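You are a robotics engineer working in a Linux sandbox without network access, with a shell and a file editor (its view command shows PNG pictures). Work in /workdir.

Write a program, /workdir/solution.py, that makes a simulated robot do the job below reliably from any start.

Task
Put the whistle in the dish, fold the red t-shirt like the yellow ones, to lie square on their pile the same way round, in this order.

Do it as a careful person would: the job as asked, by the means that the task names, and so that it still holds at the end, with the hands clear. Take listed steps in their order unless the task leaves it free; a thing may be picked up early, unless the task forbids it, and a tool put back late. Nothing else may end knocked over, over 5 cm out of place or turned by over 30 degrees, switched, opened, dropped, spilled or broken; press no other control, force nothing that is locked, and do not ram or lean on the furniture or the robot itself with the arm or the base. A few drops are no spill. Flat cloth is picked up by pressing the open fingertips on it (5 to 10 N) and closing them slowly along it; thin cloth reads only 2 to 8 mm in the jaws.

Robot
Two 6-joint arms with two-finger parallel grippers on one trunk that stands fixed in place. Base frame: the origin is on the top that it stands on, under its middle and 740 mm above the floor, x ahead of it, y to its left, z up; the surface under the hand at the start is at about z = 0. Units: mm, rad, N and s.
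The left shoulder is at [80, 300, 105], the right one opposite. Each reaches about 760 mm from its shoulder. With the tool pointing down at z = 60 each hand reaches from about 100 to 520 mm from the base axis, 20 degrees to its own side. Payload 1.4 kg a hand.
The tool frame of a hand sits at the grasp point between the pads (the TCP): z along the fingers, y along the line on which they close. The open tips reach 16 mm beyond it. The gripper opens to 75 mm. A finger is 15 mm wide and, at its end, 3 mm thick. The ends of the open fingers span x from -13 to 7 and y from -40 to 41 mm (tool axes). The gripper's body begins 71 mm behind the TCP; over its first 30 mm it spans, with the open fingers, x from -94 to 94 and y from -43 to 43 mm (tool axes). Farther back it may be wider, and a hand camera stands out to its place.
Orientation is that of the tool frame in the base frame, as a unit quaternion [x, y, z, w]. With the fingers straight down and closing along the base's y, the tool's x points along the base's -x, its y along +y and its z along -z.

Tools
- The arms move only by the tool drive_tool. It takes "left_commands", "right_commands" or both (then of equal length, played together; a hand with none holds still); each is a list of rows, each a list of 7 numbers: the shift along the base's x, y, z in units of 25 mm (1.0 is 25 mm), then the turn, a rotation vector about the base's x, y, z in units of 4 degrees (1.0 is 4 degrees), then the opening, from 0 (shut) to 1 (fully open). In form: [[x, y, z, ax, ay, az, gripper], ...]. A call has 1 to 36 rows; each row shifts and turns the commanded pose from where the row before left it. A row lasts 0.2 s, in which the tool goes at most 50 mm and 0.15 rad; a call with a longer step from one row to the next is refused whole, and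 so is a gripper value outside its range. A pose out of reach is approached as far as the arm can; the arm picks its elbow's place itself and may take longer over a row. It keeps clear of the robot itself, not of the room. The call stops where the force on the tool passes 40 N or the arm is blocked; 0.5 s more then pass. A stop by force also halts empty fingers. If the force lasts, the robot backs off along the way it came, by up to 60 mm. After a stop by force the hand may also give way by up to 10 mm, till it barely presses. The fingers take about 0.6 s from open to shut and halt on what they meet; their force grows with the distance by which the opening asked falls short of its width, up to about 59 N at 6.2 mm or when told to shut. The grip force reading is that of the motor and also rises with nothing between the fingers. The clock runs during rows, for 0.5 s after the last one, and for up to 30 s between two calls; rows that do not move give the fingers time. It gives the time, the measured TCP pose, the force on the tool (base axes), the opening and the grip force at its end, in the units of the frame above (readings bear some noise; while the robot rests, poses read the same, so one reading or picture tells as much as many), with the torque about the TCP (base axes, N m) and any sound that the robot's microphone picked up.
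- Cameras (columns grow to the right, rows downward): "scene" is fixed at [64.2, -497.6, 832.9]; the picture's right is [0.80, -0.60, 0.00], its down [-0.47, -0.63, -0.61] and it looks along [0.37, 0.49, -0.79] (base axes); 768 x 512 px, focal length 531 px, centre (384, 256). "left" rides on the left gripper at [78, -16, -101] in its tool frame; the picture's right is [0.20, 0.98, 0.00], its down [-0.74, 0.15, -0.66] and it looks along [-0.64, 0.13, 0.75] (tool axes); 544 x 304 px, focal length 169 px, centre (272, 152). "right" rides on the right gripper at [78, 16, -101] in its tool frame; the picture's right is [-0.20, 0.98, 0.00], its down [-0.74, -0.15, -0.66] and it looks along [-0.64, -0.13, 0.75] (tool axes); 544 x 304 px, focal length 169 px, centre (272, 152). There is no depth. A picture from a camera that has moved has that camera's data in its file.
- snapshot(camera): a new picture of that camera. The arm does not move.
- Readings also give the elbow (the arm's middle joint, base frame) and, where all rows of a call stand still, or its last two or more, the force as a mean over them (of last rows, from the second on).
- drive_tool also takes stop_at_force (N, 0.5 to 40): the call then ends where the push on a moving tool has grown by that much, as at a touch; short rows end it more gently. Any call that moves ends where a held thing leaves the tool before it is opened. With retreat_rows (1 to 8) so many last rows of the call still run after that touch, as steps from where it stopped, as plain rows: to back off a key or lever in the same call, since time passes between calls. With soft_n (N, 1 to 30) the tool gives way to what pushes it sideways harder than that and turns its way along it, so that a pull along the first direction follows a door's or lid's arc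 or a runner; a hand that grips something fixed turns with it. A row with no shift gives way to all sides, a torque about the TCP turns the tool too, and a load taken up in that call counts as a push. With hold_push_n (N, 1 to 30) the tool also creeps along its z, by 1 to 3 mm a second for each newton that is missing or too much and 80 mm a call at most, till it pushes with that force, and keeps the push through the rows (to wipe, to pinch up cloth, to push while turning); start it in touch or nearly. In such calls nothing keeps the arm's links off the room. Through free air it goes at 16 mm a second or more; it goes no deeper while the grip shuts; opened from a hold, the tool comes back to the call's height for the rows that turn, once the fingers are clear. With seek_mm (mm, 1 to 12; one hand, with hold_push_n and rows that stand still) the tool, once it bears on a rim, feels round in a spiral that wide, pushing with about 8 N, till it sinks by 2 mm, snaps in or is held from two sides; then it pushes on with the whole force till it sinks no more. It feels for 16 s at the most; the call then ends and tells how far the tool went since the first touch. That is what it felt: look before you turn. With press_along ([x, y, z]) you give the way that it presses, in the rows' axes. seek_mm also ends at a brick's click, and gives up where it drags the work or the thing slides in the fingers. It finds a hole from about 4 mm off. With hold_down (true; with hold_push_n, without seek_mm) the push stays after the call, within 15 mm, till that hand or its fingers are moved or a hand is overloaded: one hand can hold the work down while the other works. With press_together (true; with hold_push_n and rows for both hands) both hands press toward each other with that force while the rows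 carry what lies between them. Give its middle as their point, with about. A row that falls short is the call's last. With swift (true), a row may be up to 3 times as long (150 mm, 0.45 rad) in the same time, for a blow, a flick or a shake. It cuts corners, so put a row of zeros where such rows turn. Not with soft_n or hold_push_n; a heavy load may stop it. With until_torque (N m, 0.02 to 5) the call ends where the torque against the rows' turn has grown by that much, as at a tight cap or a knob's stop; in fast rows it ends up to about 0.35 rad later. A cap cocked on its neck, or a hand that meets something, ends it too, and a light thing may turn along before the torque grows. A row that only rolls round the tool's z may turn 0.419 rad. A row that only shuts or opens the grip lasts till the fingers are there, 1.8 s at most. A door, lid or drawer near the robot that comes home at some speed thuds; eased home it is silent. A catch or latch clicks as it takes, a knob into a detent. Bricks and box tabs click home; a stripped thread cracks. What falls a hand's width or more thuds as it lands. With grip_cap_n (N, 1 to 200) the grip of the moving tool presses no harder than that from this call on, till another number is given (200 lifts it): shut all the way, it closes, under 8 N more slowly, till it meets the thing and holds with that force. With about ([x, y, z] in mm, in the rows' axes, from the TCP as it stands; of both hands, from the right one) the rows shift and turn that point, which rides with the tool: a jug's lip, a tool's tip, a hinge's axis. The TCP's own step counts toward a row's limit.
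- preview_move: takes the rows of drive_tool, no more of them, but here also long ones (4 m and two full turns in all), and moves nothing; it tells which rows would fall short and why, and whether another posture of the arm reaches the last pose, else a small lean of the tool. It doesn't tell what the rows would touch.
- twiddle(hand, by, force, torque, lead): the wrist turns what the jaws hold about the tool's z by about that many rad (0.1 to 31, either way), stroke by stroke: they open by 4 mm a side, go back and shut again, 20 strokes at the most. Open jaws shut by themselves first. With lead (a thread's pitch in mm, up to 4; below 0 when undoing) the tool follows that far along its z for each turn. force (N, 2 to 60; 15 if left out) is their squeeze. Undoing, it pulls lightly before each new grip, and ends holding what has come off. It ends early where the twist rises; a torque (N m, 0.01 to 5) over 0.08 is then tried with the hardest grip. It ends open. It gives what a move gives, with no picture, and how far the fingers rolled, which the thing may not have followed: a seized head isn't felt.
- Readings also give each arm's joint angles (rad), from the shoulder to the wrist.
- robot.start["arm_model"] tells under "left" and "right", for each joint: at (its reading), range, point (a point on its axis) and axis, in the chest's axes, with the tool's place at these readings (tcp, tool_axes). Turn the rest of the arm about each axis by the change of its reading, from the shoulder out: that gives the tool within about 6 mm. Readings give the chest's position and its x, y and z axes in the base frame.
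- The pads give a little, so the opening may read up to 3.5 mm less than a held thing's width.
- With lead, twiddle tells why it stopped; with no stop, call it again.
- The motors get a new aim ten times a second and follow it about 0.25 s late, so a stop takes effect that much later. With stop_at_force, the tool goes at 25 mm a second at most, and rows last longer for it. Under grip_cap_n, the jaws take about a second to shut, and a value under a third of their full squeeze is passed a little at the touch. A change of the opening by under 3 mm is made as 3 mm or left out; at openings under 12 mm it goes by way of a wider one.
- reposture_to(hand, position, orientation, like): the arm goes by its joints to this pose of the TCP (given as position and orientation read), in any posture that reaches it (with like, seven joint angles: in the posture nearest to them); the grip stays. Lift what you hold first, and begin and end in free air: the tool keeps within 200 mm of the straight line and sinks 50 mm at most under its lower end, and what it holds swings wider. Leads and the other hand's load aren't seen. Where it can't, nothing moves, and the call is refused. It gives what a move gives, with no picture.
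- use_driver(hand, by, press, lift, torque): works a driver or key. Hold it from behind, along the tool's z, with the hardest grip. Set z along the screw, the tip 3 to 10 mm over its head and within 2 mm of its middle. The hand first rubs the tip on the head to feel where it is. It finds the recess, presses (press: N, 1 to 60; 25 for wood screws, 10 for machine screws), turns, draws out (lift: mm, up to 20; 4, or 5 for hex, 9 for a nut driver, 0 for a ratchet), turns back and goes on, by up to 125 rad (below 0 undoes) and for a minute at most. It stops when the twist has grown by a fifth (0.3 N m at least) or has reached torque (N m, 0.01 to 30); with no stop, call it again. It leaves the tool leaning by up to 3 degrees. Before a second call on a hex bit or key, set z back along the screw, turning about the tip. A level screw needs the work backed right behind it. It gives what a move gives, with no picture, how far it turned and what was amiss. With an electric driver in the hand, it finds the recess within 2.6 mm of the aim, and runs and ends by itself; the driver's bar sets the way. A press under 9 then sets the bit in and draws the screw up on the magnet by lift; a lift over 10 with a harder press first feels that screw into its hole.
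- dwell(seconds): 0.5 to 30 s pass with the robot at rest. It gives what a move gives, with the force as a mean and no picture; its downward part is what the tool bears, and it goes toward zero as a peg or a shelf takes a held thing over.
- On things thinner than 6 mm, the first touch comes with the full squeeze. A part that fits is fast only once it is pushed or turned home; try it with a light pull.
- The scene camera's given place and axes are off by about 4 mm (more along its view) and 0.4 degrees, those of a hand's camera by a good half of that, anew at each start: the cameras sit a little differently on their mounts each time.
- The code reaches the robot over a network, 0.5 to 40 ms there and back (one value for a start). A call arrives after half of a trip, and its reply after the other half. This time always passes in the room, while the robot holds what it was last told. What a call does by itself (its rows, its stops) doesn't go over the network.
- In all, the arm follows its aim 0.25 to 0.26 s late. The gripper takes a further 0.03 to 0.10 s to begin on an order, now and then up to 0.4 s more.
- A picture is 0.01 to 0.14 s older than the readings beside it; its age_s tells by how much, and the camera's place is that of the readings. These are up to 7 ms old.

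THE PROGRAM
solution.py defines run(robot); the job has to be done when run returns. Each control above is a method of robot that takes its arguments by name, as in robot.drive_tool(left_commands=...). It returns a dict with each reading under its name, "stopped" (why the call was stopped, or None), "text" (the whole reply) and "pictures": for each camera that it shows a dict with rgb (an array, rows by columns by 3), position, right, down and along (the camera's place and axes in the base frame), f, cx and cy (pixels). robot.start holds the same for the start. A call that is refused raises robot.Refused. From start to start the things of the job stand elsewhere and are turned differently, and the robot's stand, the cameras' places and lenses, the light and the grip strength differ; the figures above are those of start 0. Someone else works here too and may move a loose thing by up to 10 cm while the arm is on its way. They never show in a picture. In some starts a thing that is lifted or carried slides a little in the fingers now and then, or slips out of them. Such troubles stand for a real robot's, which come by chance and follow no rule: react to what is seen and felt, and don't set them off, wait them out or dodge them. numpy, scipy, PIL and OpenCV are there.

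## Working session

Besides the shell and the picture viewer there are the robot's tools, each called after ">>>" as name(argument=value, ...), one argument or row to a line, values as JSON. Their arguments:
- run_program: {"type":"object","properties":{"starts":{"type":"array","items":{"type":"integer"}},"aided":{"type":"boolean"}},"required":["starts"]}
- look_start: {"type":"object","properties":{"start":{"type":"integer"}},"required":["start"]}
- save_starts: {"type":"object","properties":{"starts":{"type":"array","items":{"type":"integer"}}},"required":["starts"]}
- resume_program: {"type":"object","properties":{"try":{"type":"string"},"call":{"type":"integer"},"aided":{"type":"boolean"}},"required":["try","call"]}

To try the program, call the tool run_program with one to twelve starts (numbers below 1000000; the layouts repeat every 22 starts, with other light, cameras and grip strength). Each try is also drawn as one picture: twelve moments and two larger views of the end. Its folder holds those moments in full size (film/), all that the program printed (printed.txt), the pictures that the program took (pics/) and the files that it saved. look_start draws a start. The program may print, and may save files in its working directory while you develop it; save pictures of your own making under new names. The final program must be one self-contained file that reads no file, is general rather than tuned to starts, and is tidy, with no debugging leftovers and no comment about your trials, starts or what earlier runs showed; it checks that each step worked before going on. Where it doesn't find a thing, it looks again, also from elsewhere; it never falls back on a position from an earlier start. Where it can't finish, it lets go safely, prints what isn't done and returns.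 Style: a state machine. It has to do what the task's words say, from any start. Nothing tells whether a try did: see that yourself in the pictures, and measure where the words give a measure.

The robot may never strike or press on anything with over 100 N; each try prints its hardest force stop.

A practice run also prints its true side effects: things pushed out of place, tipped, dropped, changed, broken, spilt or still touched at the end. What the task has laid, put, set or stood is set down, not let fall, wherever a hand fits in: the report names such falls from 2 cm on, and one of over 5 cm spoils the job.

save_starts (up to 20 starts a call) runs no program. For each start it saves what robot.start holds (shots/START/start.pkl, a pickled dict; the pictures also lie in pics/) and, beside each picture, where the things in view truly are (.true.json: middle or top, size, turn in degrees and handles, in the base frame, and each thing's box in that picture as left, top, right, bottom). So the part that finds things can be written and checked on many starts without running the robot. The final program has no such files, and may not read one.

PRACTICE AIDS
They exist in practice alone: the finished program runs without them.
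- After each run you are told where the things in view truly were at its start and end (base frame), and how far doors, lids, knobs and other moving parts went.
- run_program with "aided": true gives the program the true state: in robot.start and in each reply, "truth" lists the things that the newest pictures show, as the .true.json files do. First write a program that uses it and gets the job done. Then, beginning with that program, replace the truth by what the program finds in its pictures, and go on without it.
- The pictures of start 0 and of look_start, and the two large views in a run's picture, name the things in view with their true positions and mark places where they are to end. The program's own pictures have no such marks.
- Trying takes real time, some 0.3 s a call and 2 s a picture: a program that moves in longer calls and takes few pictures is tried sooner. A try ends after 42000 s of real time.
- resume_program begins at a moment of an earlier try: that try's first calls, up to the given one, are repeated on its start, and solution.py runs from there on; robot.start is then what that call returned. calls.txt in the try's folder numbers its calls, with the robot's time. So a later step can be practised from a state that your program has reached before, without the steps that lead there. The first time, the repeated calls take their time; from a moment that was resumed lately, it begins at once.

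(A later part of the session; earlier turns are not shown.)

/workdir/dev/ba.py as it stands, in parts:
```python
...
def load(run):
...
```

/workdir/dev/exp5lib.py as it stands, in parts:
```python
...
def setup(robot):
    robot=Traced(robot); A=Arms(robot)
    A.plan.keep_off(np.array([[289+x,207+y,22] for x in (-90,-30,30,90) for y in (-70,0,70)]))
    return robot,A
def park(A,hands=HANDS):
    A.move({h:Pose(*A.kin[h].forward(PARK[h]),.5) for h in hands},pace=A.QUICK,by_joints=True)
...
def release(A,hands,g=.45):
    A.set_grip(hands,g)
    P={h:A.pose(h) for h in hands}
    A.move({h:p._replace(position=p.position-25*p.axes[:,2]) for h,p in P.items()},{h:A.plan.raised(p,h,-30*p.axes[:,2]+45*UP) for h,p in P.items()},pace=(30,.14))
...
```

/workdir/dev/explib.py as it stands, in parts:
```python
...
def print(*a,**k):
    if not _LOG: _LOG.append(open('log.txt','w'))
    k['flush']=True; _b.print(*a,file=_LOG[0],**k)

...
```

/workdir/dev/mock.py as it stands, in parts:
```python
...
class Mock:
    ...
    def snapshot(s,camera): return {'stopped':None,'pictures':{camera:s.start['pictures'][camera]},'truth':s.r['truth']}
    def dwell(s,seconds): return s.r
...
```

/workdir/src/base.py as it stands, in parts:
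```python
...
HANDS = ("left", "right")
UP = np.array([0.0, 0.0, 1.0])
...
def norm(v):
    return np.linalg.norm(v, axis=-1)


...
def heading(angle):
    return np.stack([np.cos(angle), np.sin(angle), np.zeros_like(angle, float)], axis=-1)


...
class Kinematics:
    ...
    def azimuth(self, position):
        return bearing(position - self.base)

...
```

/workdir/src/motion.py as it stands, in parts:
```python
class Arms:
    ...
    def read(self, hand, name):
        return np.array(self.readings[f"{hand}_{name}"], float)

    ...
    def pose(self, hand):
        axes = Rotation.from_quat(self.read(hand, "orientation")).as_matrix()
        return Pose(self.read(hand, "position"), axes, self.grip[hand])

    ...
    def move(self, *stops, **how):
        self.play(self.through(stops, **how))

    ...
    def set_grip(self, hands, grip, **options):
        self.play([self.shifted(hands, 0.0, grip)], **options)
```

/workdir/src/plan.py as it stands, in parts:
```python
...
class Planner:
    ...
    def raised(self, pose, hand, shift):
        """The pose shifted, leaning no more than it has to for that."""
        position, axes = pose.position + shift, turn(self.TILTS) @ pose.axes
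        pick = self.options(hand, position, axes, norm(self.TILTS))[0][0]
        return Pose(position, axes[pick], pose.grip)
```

View /workdir/dev/m0.png

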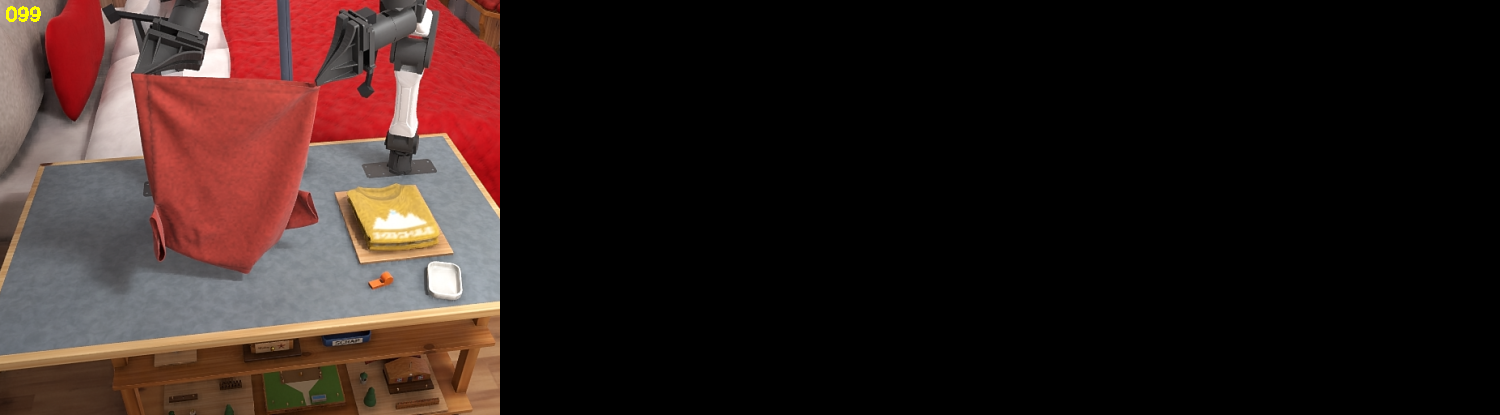

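```bash
cd /workdir; ls; ls dev src runs; wc -l src/*.py dev/*.py; cat src/base.py
```

```text
dev
pics
runs
shots
solution.py
src
start0
dev:
armmodel.py
ba.py
ba2.py
ba3.py
exp2.py
exp3.py
exp4.py
exp5.py
exp5lib.py
exp6.py
explib.py
fitcaps.py
m0.png
m1.png
mk.sh
mock.py
montage.py
show.py
tops.py
trace.py
util.py
views.py
z.png

runs:
003_start4
004_start4
005_start20
005_start27
005_start4
006_start16
006_start20
006_start21
006_start22
006_start24
006_start27
006_start28
006_start29
006_start37
006_start39
006_start4
006_start8
007_start26
007_start3
007_start8
007_start9
008_start4
009_start0
009_start1
009_start2
009_start3
010_start4
011_start4
012_start4
013_start4

src:
base.py
motion.py
plan.py
  132 src/base.py
  104 src/motion.py
   95 src/plan.py
    2 dev/armmodel.py
   53 dev/ba.py
   44 dev/ba2.py
   31 dev/ba3.py
   38 dev/exp2.py
   76 dev/exp3.py
   43 dev/exp4.py
    4 dev/exp5.py
   55 dev/exp5lib.py
   31 dev/exp6.py
  136 dev/explib.py
   34 dev/fitcaps.py
   50 dev/mock.py
   15 dev/montage.py
   12 dev/show.py
   13 dev/tops.py
   32 dev/trace.py
   27 dev/util.py
   25 dev/views.py
 1052 total
from collections import namedtuple

import cv2
import numpy as np
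from scipy import ndimage, optimize
from scipy.spatial.transform import Rotation

HANDS = ("left", "right")
UP = np.array([0.0, 0.0, 1.0])
OPEN_MM = 75.0


def vec(*values):
    return np.array(values, float)


def at_height(point, z):
    return vec(point[0], point[1], z)


def norm(v):
    return np.linalg.norm(v, axis=-1)


def unit(v):
    return np.asarray(v, float) / max(norm(v), 1e-9)


def heading(angle):
    return np.stack([np.cos(angle), np.sin(angle), np.zeros_like(angle, float)], axis=-1)


def bearing(v):
    return np.arctan2(v[..., 1], v[..., 0])


def wrap(angle, period=2 * np.pi):
    return (angle + period / 2) % period - period / 2


def other(hand):
    return "left" if hand == "right" else "right"


def turn(rotvec):
    return Rotation.from_rotvec(rotvec).as_matrix()


def turn_between(r0, r1):
    return Rotation.from_matrix(r1 @ r0.T).as_rotvec()


def tool_frame(azimuth, lean=0.0):
    """Fingers down, leaning toward the azimuth and closing across it."""
    angles = np.stack(np.broadcast_arrays(azimuth, np.pi - lean), axis=-1)
    return Rotation.from_euler("ZY", angles).as_matrix()


def gap(centres, radii, other_centres, other_radii):
    """Least distance between two sets of balls; leading axes are kept."""
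    distances = norm(centres[..., :, None, :] - other_centres[..., None, :, :])
    return (distances - radii[:, None] - other_radii).min(axis=(-1, -2))


class Kinematics:
    """One arm: yaw, three parallel pitch joints, wrist swing and tool roll. Takes stacks of poses."""

    UPPER, FORE, WRIST, BEND = 264.0, 252.2, 74.0, 0.2402
    SHOULDER = (20.0, 105.0)
    TOOL = vec(44.0, 0.0, 166.3)
    RADII = vec(45, 45, 51, 55, 55, 55, 55, 45, 52, 52, 52, 52, 25, 64, 26, 26, 26, 8, 10, 36, 10)

    def __init__(self, hand, model):
        self.sign = -1.0 if hand == "left" else 1.0
        self.base = at_height(model["point"][0], 0.0)
        limits = np.delete(np.array(model["range"]), 2, axis=0)
        limits[0] = np.sort(self.sign * limits[0])
        limits[2, 0] = self.BEND + 0.4
        limits[4] -= np.pi / 2
        self.low, self.high = limits.T
        self.hand_balls = np.array([[0, 0, -160], [0, 0, -120], [0, 0, -85], [80, 16 * self.sign, -101],
                                    [45, 8 * self.sign, -101], [0, 0, -45], [0, 0, -5]])

    def from_readings(self, angles):
        q = np.delete(np.array(angles, float), 2)
        q[4] -= np.pi / 2
        q[[0, 4, 5]] *= self.sign
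        return q

    def links(self, q):
        """Shoulder, elbow, wrist, swing joint and TCP, and the tool's axes."""
        yaw, lift, elbow, wrist, swing, roll = np.moveaxis(q, -1, 0)
        out = heading(yaw)
        points = [self.base + self.SHOULDER[0] * out + self.SHOULDER[1] * UP]
        pitches = (lift, lift + elbow - self.BEND, lift + elbow + wrist)
        for length, pitch in zip((self.UPPER, self.FORE, self.WRIST), pitches):
            points.append(points[-1] + length * (np.sin(pitch)[..., None] * out + np.cos(pitch)[..., None] * UP))
        axes = (turn(yaw[..., None] * UP)
                @ Rotation.from_euler("YXZ", np.stack([pitches[2], swing, roll], axis=-1)).as_matrix())
        return points + [points[-1] + axes @ self.TOOL], axes

    def forward(self, q):
        points, axes = self.links(q)
        return points[-1], axes

    def inverse(self, position, axes):
        """Joint angles for a pose, and their least margin to the limits (< 0: out of reach)."""
        swing = position - axes @ self.TOOL - self.base
        yaw = bearing(swing)
        out = np.einsum("...i,...ij->...j", heading(yaw), axes)
        side = np.einsum("...i,...ij->...j", heading(yaw + np.pi / 2), axes)
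        pitch = wrap(np.arctan2(out[..., 2], axes[..., 2, 2]) - 0.75 * np.pi) + 0.75 * np.pi
        r = norm(swing[..., :2]) - self.SHOULDER[0] - self.WRIST * np.sin(pitch)
        z = swing[..., 2] - self.SHOULDER[1] - self.WRIST * np.cos(pitch)
        cosine = (r * r + z * z - self.UPPER ** 2 - self.FORE ** 2) / (2 * self.UPPER * self.FORE)
        elbow = np.arccos(np.clip(cosine, -1, 1))
        lift = np.arctan2(r, z) - np.arctan2(self.FORE * np.sin(elbow), self.UPPER + self.FORE * np.cos(elbow))
        q = np.stack([yaw, lift, elbow + self.BEND, pitch - lift - elbow - self.BEND,
                      -np.arcsin(np.clip(side[..., 2], -1, 1)), np.arctan2(side[..., 0], side[..., 1])], axis=-1)
        return q, np.minimum(q - self.low, self.high - q).min(axis=-1) - np.maximum(cosine - 1, 0)

    def azimuth(self, position):
        return bearing(position - self.base)

    def balls(self, q):
        """Centres of balls of RADII that stand for the arm, from its base to the fingertips."""
        (shoulder, elbow, wrist, swing, tcp), axes = self.links(q)
        shares = (0.2, 0.4, 0.6, 0.8, 1.0)
        return np.stack([0 * tcp + self.base + z * UP for z in (30, 65)] + [shoulder]
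                        + [shoulder + s * (elbow - shoulder) for s in shares]
                        + [elbow + s * (wrist - elbow) for s in shares]
                        + [swing] + [tcp + axes @ ball for ball in self.hand_balls], axis=-2)
```

```bash
cd /workdir; cat src/plan.py src/motion.py
```

```text
class Stuck(Exception):
    """A step could not be planned or did not work."""


Pose = namedtuple("Pose", "position axes grip")


class Planner:
    """Picks tool orientations that are in reach and keep the arms clear of the room and of each other."""

    RADII = Kinematics.RADII
    TILTS = np.concatenate([np.zeros((1, 3))] + [
        np.radians(size) * heading(np.linspace(0, 2 * np.pi, min(4 + size // 2, 30), endpoint=False))
        for size in range(5, 116, 5)])

    def __init__(self, model):
        self.kin = {h: Kinematics(h, model[h]) for h in HANDS}
        self.trunk = np.array([[0.0, 0.0, z] for z in range(20, 800, 50)])
        self.obstacles = self.trunk

    def keep_off(self, points):
        self.obstacles = np.vstack([self.trunk, points])

    def options(self, hand, positions, axes, costs):
        """The candidates that suit one arm alone, cheapest first: index, cost and balls."""
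        kin = self.kin[hand]
        q, margin = kin.inverse(positions, axes)
        index = np.flatnonzero(margin > 0.1)
        if len(index) == 0:
            raise Stuck("a place is out of reach")
        index = index[np.argsort(costs[index])][:200]
        balls = kin.balls(q[index])
        radii = np.maximum(self.RADII, 22)
        own = gap(balls[:, 12:], self.RADII[12:], balls[:, :6], self.RADII[:6])
        room = gap(balls[:, 3:19], radii[3:19], self.obstacles, np.full(len(self.obstacles), 30.0))
        table = (balls[:, 3:19, 2] - radii[3:19]).min(axis=1) - 10
        costs = costs[index] + np.maximum(10 - np.minimum.reduce([own, room, table]), 0) / 10
        order = np.argsort(costs)[:90]
        return index[order], costs[order], balls[order]

    def choose(self, candidates, fixed=None):
        """The cheapest candidate of each hand such that the arms stay apart, and the cost."""
        found = {h: self.options(h, *c) for h, c in candidates.items()}
        hands = list(found)
        first = found[hands[0]]
        second = found[hands[1]] if len(hands) == 2 else (None, np.zeros(1), None if fixed is None else fixed[None])
        total = first[1][:, None] + second[1]
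        best = (np.inf, (0, 0))
        pairs = np.transpose(np.unravel_index(np.argsort(total, axis=None), total.shape))
        for i, j in (part.T for part in np.array_split(pairs, 1 + len(pairs) // 150)):
            if total[i[0], j[0]] >= best[0]:
                break
            apart = 99 if second[2] is None else gap(first[2][i, 7:], self.RADII[7:], second[2][j, 3:], self.RADII[3:])
            costs = total[i, j] + np.maximum(20 - apart, 0) / 10
            best = min(best, (costs.min(), (i[costs.argmin()], j[costs.argmin()])))
        return {h: found[h][0][k] for h, k in zip(hands, best[1])}, best[0]

    def carry(self, positions, azimuths, grip=0.0, fixed=None):
        """Poses at these positions, as upright and as near to these azimuths as the arms allow."""
        candidates = {}
        for hand, position in positions.items():
            own = self.kin[hand].azimuth(position)
            azimuth = own + np.clip(wrap(azimuths[hand] - own), -1.75, 1.75)
            candidates[hand] = (position, turn(self.TILTS) @ tool_frame(azimuth), norm(self.TILTS))
        picks, _ = self.choose(candidates, fixed)
        return {h: Pose(positions[h], candidates[h][1][k], grip) for h, k in picks.items()}

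    def pinch(self, points, closing, later=None, strictness=1.0, fixed=None):
        """Poses with both fingertips on the points, closing near this direction; their azimuths; the cost.

        later gives, for each hand, where it will go and how far it should have turned by then."""
        steps = np.meshgrid(np.radians(np.arange(-180, 180, 15)), np.radians(np.arange(-30, 41, 5)))
        azimuth, lean = closing + steps[0].ravel(), steps[1].ravel()
        axes = tool_frame(azimuth, lean)
        candidates = {}
        for hand, point in points.items():
            kin = self.kin[hand]
            costs = (strictness * np.abs(wrap(azimuth + np.pi / 2 - closing, np.pi)) + np.abs(lean)
                     + 0.1 * np.abs(wrap(azimuth - kin.azimuth(point))))
            if later:
                goal, swing = later[hand]
                costs += 0.5 * np.maximum(np.abs(wrap(azimuth + swing - kin.azimuth(goal))) - 1.75, 0)
            hover = kin.inverse(point + 60 * UP, axes)[1]
            candidates[hand] = (point - 10 * axes[:, :, 2] * vec(1, 1, 0), axes, costs + 0.2 * (hover < 0.1))
        picks, cost = self.choose(candidates, fixed)
        return ({h: Pose(candidates[h][0][k], axes[k], 0.0) for h, k in picks.items()},
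                {h: azimuth[k] for h, k in picks.items()}, cost)

    def raised(self, pose, hand, shift):
        """The pose shifted, leaning no more than it has to for that."""
        position, axes = pose.position + shift, turn(self.TILTS) @ pose.axes
        pick = self.options(hand, position, axes, norm(self.TILTS))[0][0]
        return Pose(position, axes[pick], pose.grip)


class Arms:
    """Plays paths of tool poses on both arms and keeps the newest readings."""

    LINE, QUICK = (48.0, 0.14), (100.0, 0.3)

    def __init__(self, robot):
        self.robot = robot
        self.readings = robot.start
        self.plan = Planner(robot.start["arm_model"])
        self.kin = self.plan.kin
        self.grip = {h: min(self.width(h) / OPEN_MM, 1.0) for h in HANDS}
        self.preload = {}

    def read(self, hand, name):
        return np.array(self.readings[f"{hand}_{name}"], float)

    def width(self, hand):
        return float(self.read(hand, "gripper_width"))

    def pose(self, hand):
        axes = Rotation.from_quat(self.read(hand, "orientation")).as_matrix()
        return Pose(self.read(hand, "position"), axes, self.grip[hand])

    def joints(self, hand):
        return self.kin[hand].from_readings(self.read(hand, "joint angles"))

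    def path(self, goals, start=None, pace=LINE, by_joints=False):
        """Rows of poses that take the hands to their goals together."""
        start = start or {h: self.pose(h) for h in goals}

        def poses(hand, count):
            a, b, kin = start[hand], goals[hand], self.kin[hand]
            shares = np.arange(count + 1) / count
            if by_joints:
                qa, qb = kin.inverse(*a[:2])[0], kin.inverse(*b[:2])[0]
                return [Pose(*kin.forward(qa + (qb - qa) * s), b.grip) for s in shares]
            swing = turn_between(a.axes, b.axes)
            return [Pose(a.position + (b.position - a.position) * s, turn(swing * s) @ a.axes, b.grip)
                    for s in shares]

        count = 1
        while True:
            tracks = {h: poses(h, count) for h in goals}
            excess = max(max(norm(b.position - a.position) / pace[0],
                             norm(turn_between(a.axes, b.axes)) / pace[1])
                         for track in tracks.values() for a, b in zip(track, track[1:]))
            if excess <= 1:
                return [{h: tracks[h][k] for h in goals} for k in range(1, count + 1)]
            count = max(count + 1, int(count * excess))

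    def through(self, stops, start=None, **how):
        """One path through several sets of goals."""
        rows = []
        for goals in stops:
            rows += self.path(goals, rows[-1] if rows else start, **how)
        return rows

    def commands(self, rows, start):
        result = {}
        for hand in rows[0]:
            track = [start[hand]] + [row[hand] for row in rows]
            result[f"{hand}_commands"] = [
                [*map(float, (b.position - a.position) / 25),
                 *map(float, np.degrees(turn_between(a.axes, b.axes)) / 4), float(b.grip)]
                for a, b in zip(track, track[1:])]
        return result

    def feasible(self, rows):
        """Whether the robot finds every row in reach and clear of itself."""
        rows = rows[::-1][::1 + (len(rows) - 1) // 36][::-1]
        try:
            reply = self.robot.preview_move(**self.commands(rows, {h: self.pose(h) for h in rows[0]}))
        except self.robot.Refused:
            return False
        return "short" not in reply["text"]

    def play(self, rows, slack=30.0, **options):
        start = {h: self.pose(h) for h in rows[0]}
        start = {h: p._replace(position=p.position - self.preload.pop(h, 0.0) * UP) for h, p in start.items()}
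        for first in range(0, len(rows), 36):
            part = rows[first:first + 36]
            commands = self.commands(part, start)
            steps = np.abs(np.concatenate(list(commands.values())))
            long = (norm(steps[:, :3]).max() > 1.98
                    or norm(steps[:, 3:6]).max() > 2.1)
            self.readings = self.robot.drive_tool(**commands, **options, **({"swift": True} if long else {}))
            start = part[-1]
            self.grip.update({h: start[h].grip for h in start})
            if self.readings["stopped"]:
                raise Stuck(self.readings["stopped"])
            if any(norm(self.pose(h).position - start[h].position) > slack for h in start):
                raise Stuck("a hand fell short of its goal")

    def move(self, *stops, **how):
        self.play(self.through(stops, **how))

    def shifted(self, hands, shift, grip=None):
        poses = {h: self.pose(h) for h in hands}
        return {h: Pose(p.position + shift, p.axes, p.grip if grip is None else grip) for h, p in poses.items()}

    def set_grip(self, hands, grip, **options):
        self.play([self.shifted(hands, 0.0, grip)], **options)
```

```bash
cd /workdir; cat dev/exp5lib.py dev/exp5.py dev/mk.sh dev/trace.py dev/show.py dev/tops.py dev/util.py
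```

```text
PARK={'left':vec(1.0,-.3,1.0,1.3,0,0),'right':vec(-1.0,-.3,1.0,1.3,0,0)}
def setup(robot):
    robot=Traced(robot); A=Arms(robot)
    A.plan.keep_off(np.array([[289+x,207+y,22] for x in (-90,-30,30,90) for y in (-70,0,70)]))
    return robot,A
def park(A,hands=HANDS):
    A.move({h:Pose(*A.kin[h].forward(PARK[h]),.5) for h in hands},pace=A.QUICK,by_joints=True)
def pinch(A,T,g=.5,push=6,snap=True,rows=4):
    T={h:p._replace(grip=g) for h,p in T.items()}
    A.move({h:A.plan.raised(p,h,60*UP-30*p.axes[:,2]*vec(1,1,0)) for h,p in T.items()},pace=A.QUICK,by_joints=True)
    if snap:
        for h in T: A.robot.snapshot(camera=h)
    r=A.path({h:A.plan.raised(p,h,24*UP) for h,p in T.items()},pace=(25,.14)); r+=A.path(T,r[-1],pace=(8.1,.14))
    A.play(r)
    A.play([A.shifted(T,0.,g)]*3+[A.shifted(T,vec(1.,0,0)*(k%2),g*(1-k/rows)) for k in range(1,rows+1)]+[A.shifted(T,0.,0)],hold_push_n=push)
    A.preload={h:16 for h in T}
    if snap:
        for h in T: A.robot.snapshot(camera=h)
def arc(a,b,height,z1,n=6,z0=20):
    return [vec(*(a+(b-a)*(1-np.cos(t))/2)[:2],z0+(z1-z0)*t/np.pi+height*np.sin(t)) for t in np.linspace(0,np.pi,n+1)]
def release(A,hands,g=.45):
    A.set_grip(hands,g)
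    P={h:A.pose(h) for h in hands}
    A.move({h:p._replace(position=p.position-25*p.axes[:,2]) for h,p in P.items()},{h:A.plan.raised(p,h,-30*p.axes[:,2]+45*UP) for h,p in P.items()},pace=(30,.14))
def fold(A,moves,closing,z1=32,g=.5,hk=.4,z=22,step=40,weight=1.0):
    P={h:arc(vec(*a,0),vec(*b,0),hk*norm(vec(*a)-vec(*b)),z1,z0=z) for h,(a,b) in moves.items()}
    T,az,cost=A.plan.pinch({h:P[h][0] for h in moves},closing,{h:(P[h][-1],0) for h in moves},weight); log('fold',cost,az)
    stops=[A.plan.carry({h:P[h][k] for h in moves},az) for k in range(1,7)]
    pinch(A,T,g=g)
    A.move(*stops,pace=(step,.14))
    A.robot.snapshot(camera='scene')
    release(A,list(moves))
    park(A,list(moves)); A.robot.snapshot(camera='scene')
def relay(A,pl,pr,yc,L,x_end,speed=60,closing=None,g=.5,n=4):
    pl,pr=vec(*pl,22),vec(*pr,22); d=pl-pr; a0=bearing(d); w=norm(d)/2; c0=(pl+pr)/2; tw=wrap(np.pi/2-a0)
    T,az,cost=A.plan.pinch({'left':pl,'right':pr},a0+np.pi/2 if closing is None else closing,{h:(vec(x_end,yc+s*w,0),tw) for h,s in (('left',1),('right',-1))},.5); log('relay',cost,az)
    def both(c,s,w):
        return A.plan.carry({'left':c+heading(a0+tw*s)*w,'right':c-heading(a0+tw*s)*w},{h:az[h]+tw*s for h in HANDS})
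    top=vec(400,yc,L+60)
    stops=[both(c0+(top-c0)*s,s,w-5) for s in (.15,.4,.7,1)]
    pinch(A,T,g=g)
    A.move(*stops,pace=(70,.25))
    for k in range(n):
        f=(A.read('right','force')[1]-A.read('left','force')[1])/2
        if f>3: break
        P={h:A.pose(h) for h in HANDS}
        A.move({h:P[h]._replace(position=P[h].position+vec(0,12*s,0)) for h,s in (('left',1),('right',-1))})
    A.robot.snapshot(camera='scene')
    w=(A.pose('left').position[1]-A.pose('right').position[1])/2-3
    a=vec(x_end+L+25,yc,L+35); b=vec(x_end,yc,30)
    rows=A.through([both(a,1,w)],pace=(48,.2))
    rows+=A.through([both(a+(b-a)*s,1,w) for s in (.25,.5,.75,1)],rows[-1],pace=(speed,.25))
    A.play(rows)
    release(A,HANDS); park(A); A.robot.snapshot(camera='scene')
def run(robot):
    robot,A=setup(robot)
    relay(A,(552,-12),(548,-275),-155,410,170,n=3)
    robot.dwell(seconds=.5)
#!/bin/bash
cd /workdir; cat src/base.py src/plan.py src/motion.py dev/armmodel.py dev/trace.py "$@" > solution.py

# ---- development only: logs every call and saves the readings with each picture
import time as _time, builtins as _b, json as _json, pickle as _pickle
_LOG=[]
def log(*a):
    if not _LOG: _LOG.append(open('log.txt','w'))
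    _b.print(*a,file=_LOG[0],flush=True)
class Traced:
    def __init__(self,robot):
        self.r=robot; self.start=dict(robot.start); self.Refused=robot.Refused; self.w0=_time.time(); self.n=0; self.shots=0
        if 'left_position' not in self.start: self.start.update(robot.dwell(seconds=0.5))
        self.start.setdefault('arm_model',ARM_MODEL); self.last=self.start; self.truth=self.start.get('truth')
    def __getattr__(self,name):
        def call(**k):
            r=getattr(self.r,name)(**k); self.n+=1
            if r.get('truth'): self.truth=r['truth']
            if name=='preview_move':
                if 'short' in r['text']: log('   preview:',r['text'].replace('\n',' / ')[:200])
            elif name=='snapshot':
                self.shots+=1
                _json.dump({k_:v for k_,v in self.last.items() if k_ not in ('pictures','text','arm_model','truth')}|{'truth':self.truth,'camera':k['camera']},open(f'state_{self.shots:03d}.json','w'))
                s=self.shirt()
                log(f"[{self.n}] snap {self.shots} {k['camera']}",{a:s[a] for a in ('own_corners','neck','lies_open','top_z') if a in s} if s and k['camera']=='scene' else '')
            else:
                self.last=r; hs=[h for h in HANDS if h+'_commands' in k] or HANDS
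                extra=[l[:160] for l in r['text'].split('\n') if not l.startswith(('left_','right_','time','chest')) and 'joints allow' not in l]
                log(f"[{self.n}] w{_time.time()-self.w0:.0f} t{r['time']}",*[f"| {h[0]} {np.round(r[h+'_position']).astype(int).tolist()} F{np.round(r[h+'_force']).astype(int).tolist()} w{r[h+'_gripper_width']} g{r[h+'_grip_force']:.0f}" for h in hs],r['stopped'] or '',*extra)
            return r
        return call
    def shirt(self):
        for t in self.truth or []:
            if t['name']=='red t-shirt': return t
import sys; sys.path.insert(0,'/workdir/dev')
from util import *
# raw scene pictures while holding, rectified when the hands are free
run=sys.argv[1]; fs=sorted(glob.glob(f'/workdir/runs/{run}/pics/*_scene.png'))
if fs[0].endswith('000_scene.png'): fs=fs[1:]
st=[json.load(open(f)) for f in sorted(glob.glob(f'/workdir/runs/{run}/state_*.json'))]; st=[s for s in st if s['camera']=='scene']
fs=fs[-len(st):]; ims=[]; box=eval(os.environ.get('BOX','(80,620,-560,90)'))
for f,s in zip(fs,st):
    c=load_pic(f)
    if min(s['left_gripper_width'],s['right_gripper_width'])<20: ims.append(cv2.resize(c['rgb'][:,30:-120,::-1],(500,415),interpolation=cv2.INTER_AREA))
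    else: ims.append(cv2.resize(top(c,z=float(os.environ.get('Z',10)),x0=box[0],x1=box[1],y0=box[2],y1=box[3],res=(box[3]-box[2])/500),(500,415)))
montage(ims,3,'/workdir/dev/m0.png',1,[os.path.basename(f)[:3] for f in fs])
import sys; sys.path.insert(0,'/workdir/dev')
from util import *
# usage: tops.py res cols run:pic ...
res=float(sys.argv[1]); cols=int(sys.argv[2]); ims=[];L=[]
box=eval(os.environ.get('BOX','(80,620,-560,40)')); z=float(os.environ.get('Z',10))
for a in sys.argv[3:]:
    run,pics=a.split(':')
    fs=sorted(glob.glob(f'/workdir/runs/{run}/pics/*_scene.png'))
    if pics=='all': sel=fs[1:] if fs[0].endswith('000_scene.png') else fs
    else: sel=[fs[int(p)] if p.startswith('-') else glob.glob(f'/workdir/runs/{run}/pics/{int(p):03d}_*.png')[0] for p in pics.split(',')]
    for f in sel:
        ims.append(top(load_pic(f),z=z,x0=box[0],x1=box[1],y0=box[2],y1=box[3],res=res)); L.append(run.replace('start','')+' '+os.path.basename(f)[:3])
montage(ims,cols,'/workdir/dev/m0.png',1,L)
import pickle, json, numpy as np, cv2, sys, glob, os
sys.path.insert(0,'/workdir/dev')
from montage import montage
def load_pic(path):
    c=json.load(open(path[:-4]+'.json'))
    c={k:(np.array(v) if isinstance(v,list) else v) for k,v in c.items()}
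    c['rgb']=cv2.imread(path)[:,:,::-1].copy()
    return c
def project(c,P):
    d=np.asarray(P,float)-c['position']
    z=d@c['along']
    return np.stack([c['cx']+c['f']*(d@c['right'])/z, c['cy']+c['f']*(d@c['down'])/z],-1), z
def top(c,z=0,x0=-100,x1=700,y0=-900,y1=550,res=2.0,grid=True):
    xs=np.arange(x1,x0,-res); ys=np.arange(y1,y0,-res)
    X,Y=np.meshgrid(xs,ys,indexing='ij')
    uv,d=project(c,np.stack([X,Y,np.full_like(X,z)],-1))
    uv[d<=1]=-10
    im=cv2.remap(c['rgb'][:,:,::-1],(uv[...,0]-.5).astype('f4'),(uv[...,1]-.5).astype('f4'),cv2.INTER_CUBIC)
    im=np.ascontiguousarray(im)
    if grid:
        for x in range(int(np.ceil(x0/100))*100,int(x1),100):
            for y in range(int(np.ceil(y0/100))*100,int(y1),100):
                p=(int((y1-y)/res),int((x1-x)/res)); cv2.drawMarker(im,p,(0,255,0),cv2.MARKER_CROSS,5,1)
            cv2.putText(im,str(x),(0,int((x1-x)/res)),0,0.35,(0,255,255),1)
        for y in range(int(np.ceil(y0/100))*100,int(y1),100):
            cv2.putText(im,str(y),(int((y1-y)/res)-10,10),0,0.35,(0,255,255),1)
    return im
```

View /workdir/start0/pics/000_scene.png

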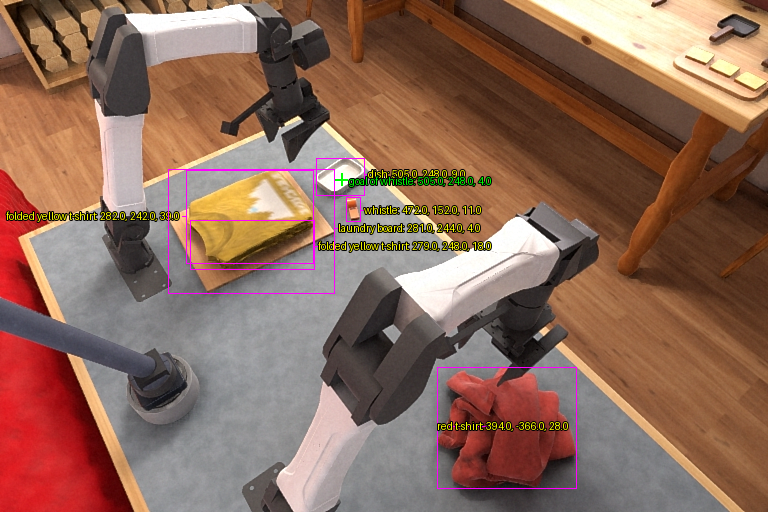

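```bash
cd /workdir; cat runs/013_start4/log.txt | cut -c1-260; tail -5 runs/013_start4/calls.txt | cut -c1-200; python3 dev/show.py 013_start4; python3 -c "
import json;d=json.load(open('shots/4/pics/000_scene.true.json'));print(json.dumps(d)[:4000])"
```

```text
relay 1.3600970561958317 {'left': np.float64(5.220779803057251), 'right': np.float64(1.5555883738691598)}
[1] w2 t95.3 | l [528, 14, 84] F[-2, 1, 0] w37.2 g0 | r [551, -275, 86] F[-4, -1, -2] w37.2 g0 
[2] snap 1 left 
[3] snap 2 right 
[4] w7 t96.9 | l [556, -4, 28] F[0, 0, 1] w37.2 g0 | r [548, -274, 21] F[-5, -1, -1] w37.2 g0 
[5] w20 t99.0 | l [562, -13, 26] F[-4, 2, 4] w1.9 g32 | r [549, -274, 14] F[0, 1, 6] w1.8 g29 
[6] snap 3 left 
[7] snap 4 right 
[8] w41 t102.0 | l [398, -30, 460] F[1, -1, 0] w1.8 g32 | r [404, -279, 463] F[0, 0, -1] w1.8 g29 
[9] w46 t102.9 | l [400, -20, 455] F[-1, -1, -1] w1.8 g32 | r [400, -292, 469] F[1, 1, 1] w1.8 g28 
[10] w50 t103.6 | l [398, -7, 459] F[0, -1, 2] w1.8 g32 | r [400, -302, 470] F[0, 1, 1] w1.8 g28 
[11] w54 t104.4 | l [400, 5, 460] F[2, -1, 3] w1.8 g33 | r [400, -315, 470] F[0, 1, 2] w1.8 g28 
[12] snap 5 scene {'own_corners': [[406.0, -301.0, 476.0], [412.0, -26.0, 445.0], [378.0, 0.0, 95.0], [482.0, -325.0, 121.0]], 'neck': [437.0, -184.0, 36.0], 'lies_open': 0.15, 'top_z': 479.0}
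[13] w80 t108.5 | l [171, -9, 34] F[0, -2, 0] w1.8 g31 | r [176, -315, 34] F[1, 1, 1] w1.8 g28 
[14] w86 t109.5 | l [168, -2, 33] F[1, -2, 1] w33.8 g0 | r [176, -316, 34] F[0, 0, 1] w33.8 g0 
[15] w90 t110.2 | l [164, 6, 54] F[1, 1, -1] w33.8 g0 | r [173, -316, 34] F[0, 0, 1] w33.8 g0  right hand out of reach, approached as far as the arm can: row 1 (row 1: the arm would meet the robot's body; short by 24.0 mm and 0.0 rad)
78 104.4 s drive_tool
79 104.4 s snapshot
80 108.5 s drive_tool
81 109.5 s drive_tool
82 110.2 s drive_tool
{"time_s": 0.0, "things": [{"name": "whistle", "centre": [488.0, 130.0, 11.0], "size": [51.0, 18.0, 22.0], "yaw": 105.0, "tilt": 0, "foot_top_z": [0.0, 22.0], "box": [485, 335, 516, 358]}, {"name": "dish", "top": [506.0, 265.0, 4.0], "size": [88.0, 58.0], "yaw": -18.0}, {"name": "red t-shirt", "centre": [401.0, -391.0, 28.0], "corners": [[304.0, -447.0, 2.0], [491.0, -460.0, 11.0], [480.0, -335.0, 22.0], [341.0, -299.0, 9.0]], "top_z": 85.0, "own_corners": [[405.0, -331.0, 36.0], [426.0, -384.0, 1.0], [391.0, -445.0, 1.0], [363.0, -290.0, 15.0]], "lies_open": 0.2, "neck": [341.0, -391.0, 2.0], "box": [145, 298, 258, 388]}, {"name": "dish", "centre": [506.0, 265.0, 9.0], "size": [100.0, 70.0, 18.0], "yaw": -18.0, "tilt": 0, "foot_top_z": [0.0, 18.0], "box": [558, 323, 602, 371]}, {"name": "folded yellow t-shirt", "centre": [289.0, 207.0, 39.0], "size": [189.0, 229.0, 21.0], "yaw": 91.0, "tilt": 0, "foot_top_z": [29.0, 50.0], "box": [458, 226, 574, 300]}, {"name": "folded yellow t-shirt", "centre": [285.0, 209.0, 18.0], "size": [189.0, 229.0, 21.0], "yaw": 90.0, "tilt": 0, "foot_top_z": [6.0, 30.0], "box": [459, 244, 573, 309]}, {"name": "laundry board", "centre": [288.0, 208.0, 4.0], "size": [220.0, 270.0, 8.0], "yaw": 91.0, "tilt": 0, "foot_top_z":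 [0.0, 8.0], "box": [444, 228, 591, 326]}]}
```

View /workdir/dev/m0.png

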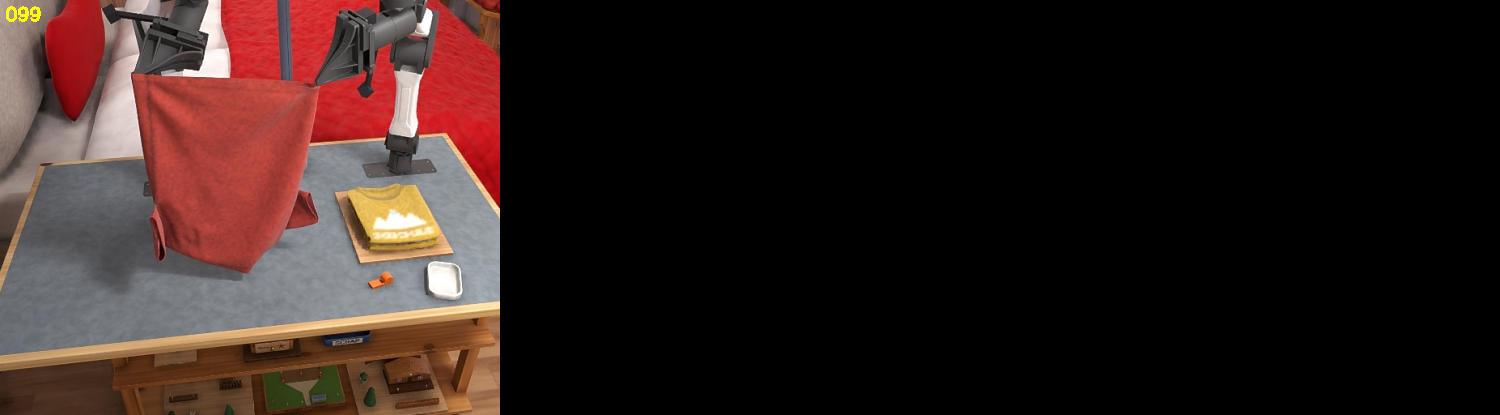

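```bash
cd /workdir; python3 - <<'E'
import re
s=open('dev/exp5lib.py').read()
old=s[s.index("def release"):s.index("def fold")]
new='''def release(A,hands,g=.45):
    A.set_grip(hands,g)
    lift(A,hands)
def lift(A,hands):
    P={h:A.pose(h) for h in hands}
    out={h:heading(A.kin[h].azimuth(p.position))*max(0,150-norm((p.position-A.kin[h].base)[:2])) for h,p in P.items()}
    A.move({h:A.plan.raised(p,h,-25*p.axes[:,2]+.4*out[h]) for h,p in P.items()},{h:A.plan.raised(p,h,-30*p.axes[:,2]+45*UP+out[h]) for h,p in P.items()},pace=(30,.14))
'''
open('dev/exp5lib.py','w').write(s.replace(old,new))
E
cat > dev/exp5.py <<'E'
def run(robot):
    robot,A=setup(robot)
    lift(A,HANDS); park(A); robot.snapshot(camera='scene')
    robot.dwell(seconds=.5)
E
dev/mk.sh dev/exp5lib.py dev/exp5.py
```

```text
(no output)
```

>>> resume_program(
  try="013_start4",
  call=81,
  aided=true,
)

```text
start 4: the program ran to its end; ended at 114 s after 4 calls; force stops 0; side effects: none; picture: runs/014_start4/film.png
truly, at the start (base frame, mm): whistle middle [488.0, 130.0, 11.0], turned 105.0 degrees; dish top [506.0, 265.0, 4.0], turned -18.0 degrees; red t-shirt middle [401.0, -391.0, 28.0], its own corners (two of the hem, then the upper outer ends) [[405.0, -331.0, 36.0], [426.0, -384.0, 1.0], [391.0, -445.0, 1.0], [363.0, -290.0, 15.0]], the middle of its top edge [341.0, -391.0, 2.0], 20% lying open; dish middle [506.0, 265.0, 9.0], turned -18.0 degrees; folded yellow t-shirt middle [289.0, 207.0, 39.0], turned 91.0 degrees; folded yellow t-shirt middle [285.0, 209.0, 18.0], turned 90.0 degrees; laundry board middle [288.0, 208.0, 4.0], turned 91.0 degrees
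truly, at the end (base frame, mm): whistle middle [488.0, 130.0, 11.0], turned 105.0 degrees; dish top [506.0, 265.0, 4.0], turned -18.0 degrees; red t-shirt middle [387.0, -159.0, 8.0], its own corners (two of the hem, then the upper outer ends) [[206.0, -332.0, 14.0], [154.0, -82.0, 5.0], [439.0, 27.0, 1.0], [503.0, -355.0, 5.0]], the middle of its top edge [581.0, -110.0, 13.0], 80% lying open
```

```bash
cd /workdir; cat runs/014_start4/log.txt | cut -c1-260; tail -3 runs/014_start4/calls.txt; BOX="(80,660,-480,140)" python3 dev/tops.py 1 1 014_start4:-1
```

```text
[1] w18 t110.7 | l [166, 5, 105] F[0, 1, -1] w33.8 g0 | r [200, -320, 105] F[-1, 0, -1] w33.8 g0 
[2] w39 t113.3 | l [206, 511, 449] F[0, -1, -3] w37.8 g0 | r [196, -513, 442] F[0, 0, 0] w37.8 g0 
[3] snap 1 scene {'own_corners': [[206.0, -332.0, 14.0], [154.0, -82.0, 5.0], [439.0, 27.0, 1.0], [503.0, -355.0, 5.0]], 'neck': [581.0, -110.0, 13.0], 'lies_open': 0.8, 'top_z': 37.0}
[4] w41 t114.3 | l [206, 511, 449] F[0, 0, -2] w37.8 g0 | r [196, -513, 442] F[0, 0, -2] w37.8 g0 
83 113.3 s drive_tool
84 113.3 s snapshot
85 114.3 s dwell
```

View /workdir/dev/m0.png

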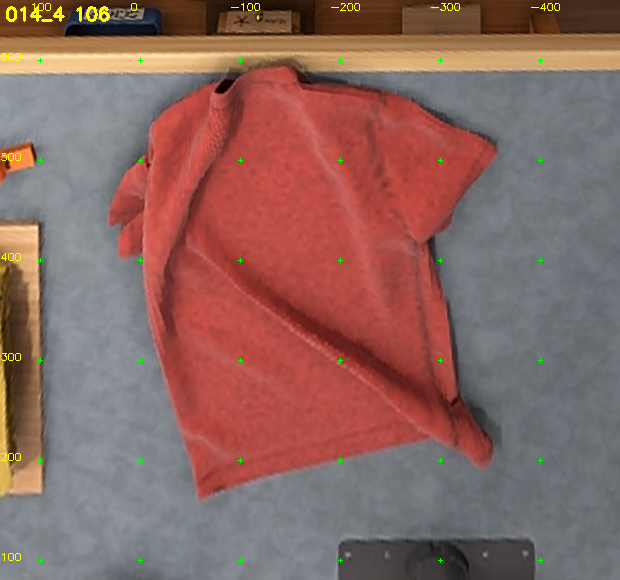

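```bash
cd /workdir; BOX="(80,660,-480,140)" python3 dev/tops.py 1.2 3 010_start4:-1 011_start4:-1 012_start4:-1; for r in 010 011 012; do tail -2 runs/${r}_start4/calls.txt; done
```

```text
30 35.5 s drive_tool
31 38.3 s drive_tool
49 60.8 s snapshot
50 61.9 s dwell
66 91.5 s snapshot
67 92.5 s dwellTraceback (most recent call last):
  File "/workdir/dev/tops.py", line 10, in <module>
    else: sel=[fs[int(p)] if p.startswith('-') else glob.glob(f'/workdir/runs/{run}/pics/{int(p):03d}_*.png')[0] for p in pics.split(',')]
               ~~^^^^^^^^
IndexError: list index out of range
```

View /workdir/dev/m0.png

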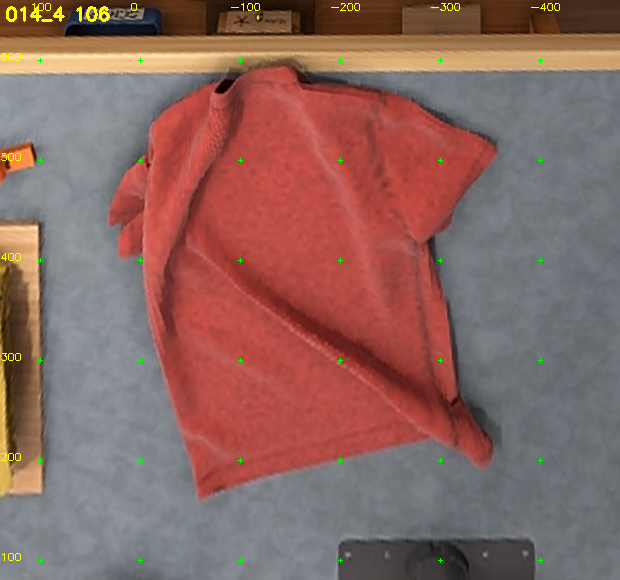

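```bash
cd /workdir; BOX="(80,660,-480,140)" python3 dev/tops.py 1.2 3 011_start4:-1 012_start4:-1; grep snap runs/012_start4/log.txt | tail -1;  grep snap runs/011_start4/log.txt | tail -1
```

```text
[16] snap 6 scene {'own_corners': [[551.0, -295.0, 4.0], [558.0, -21.0, 4.0], [262.0, 32.0, 1.0], [288.0, -337.0, 1.0]], 'neck': [146.0, -140.0, 2.0], 'lies_open': 0.87, 'top_z': 34.0}
[19] snap 7 scene {'own_corners': [[175.0, -353.0, 11.0], [424.0, -353.0, 2.0], [542.0, -37.0, 10.0], [197.0, -119.0, 13.0]], 'neck': [301.0, 61.0, 2.0], 'lies_open': 0.82, 'top_z': 32.0}
```

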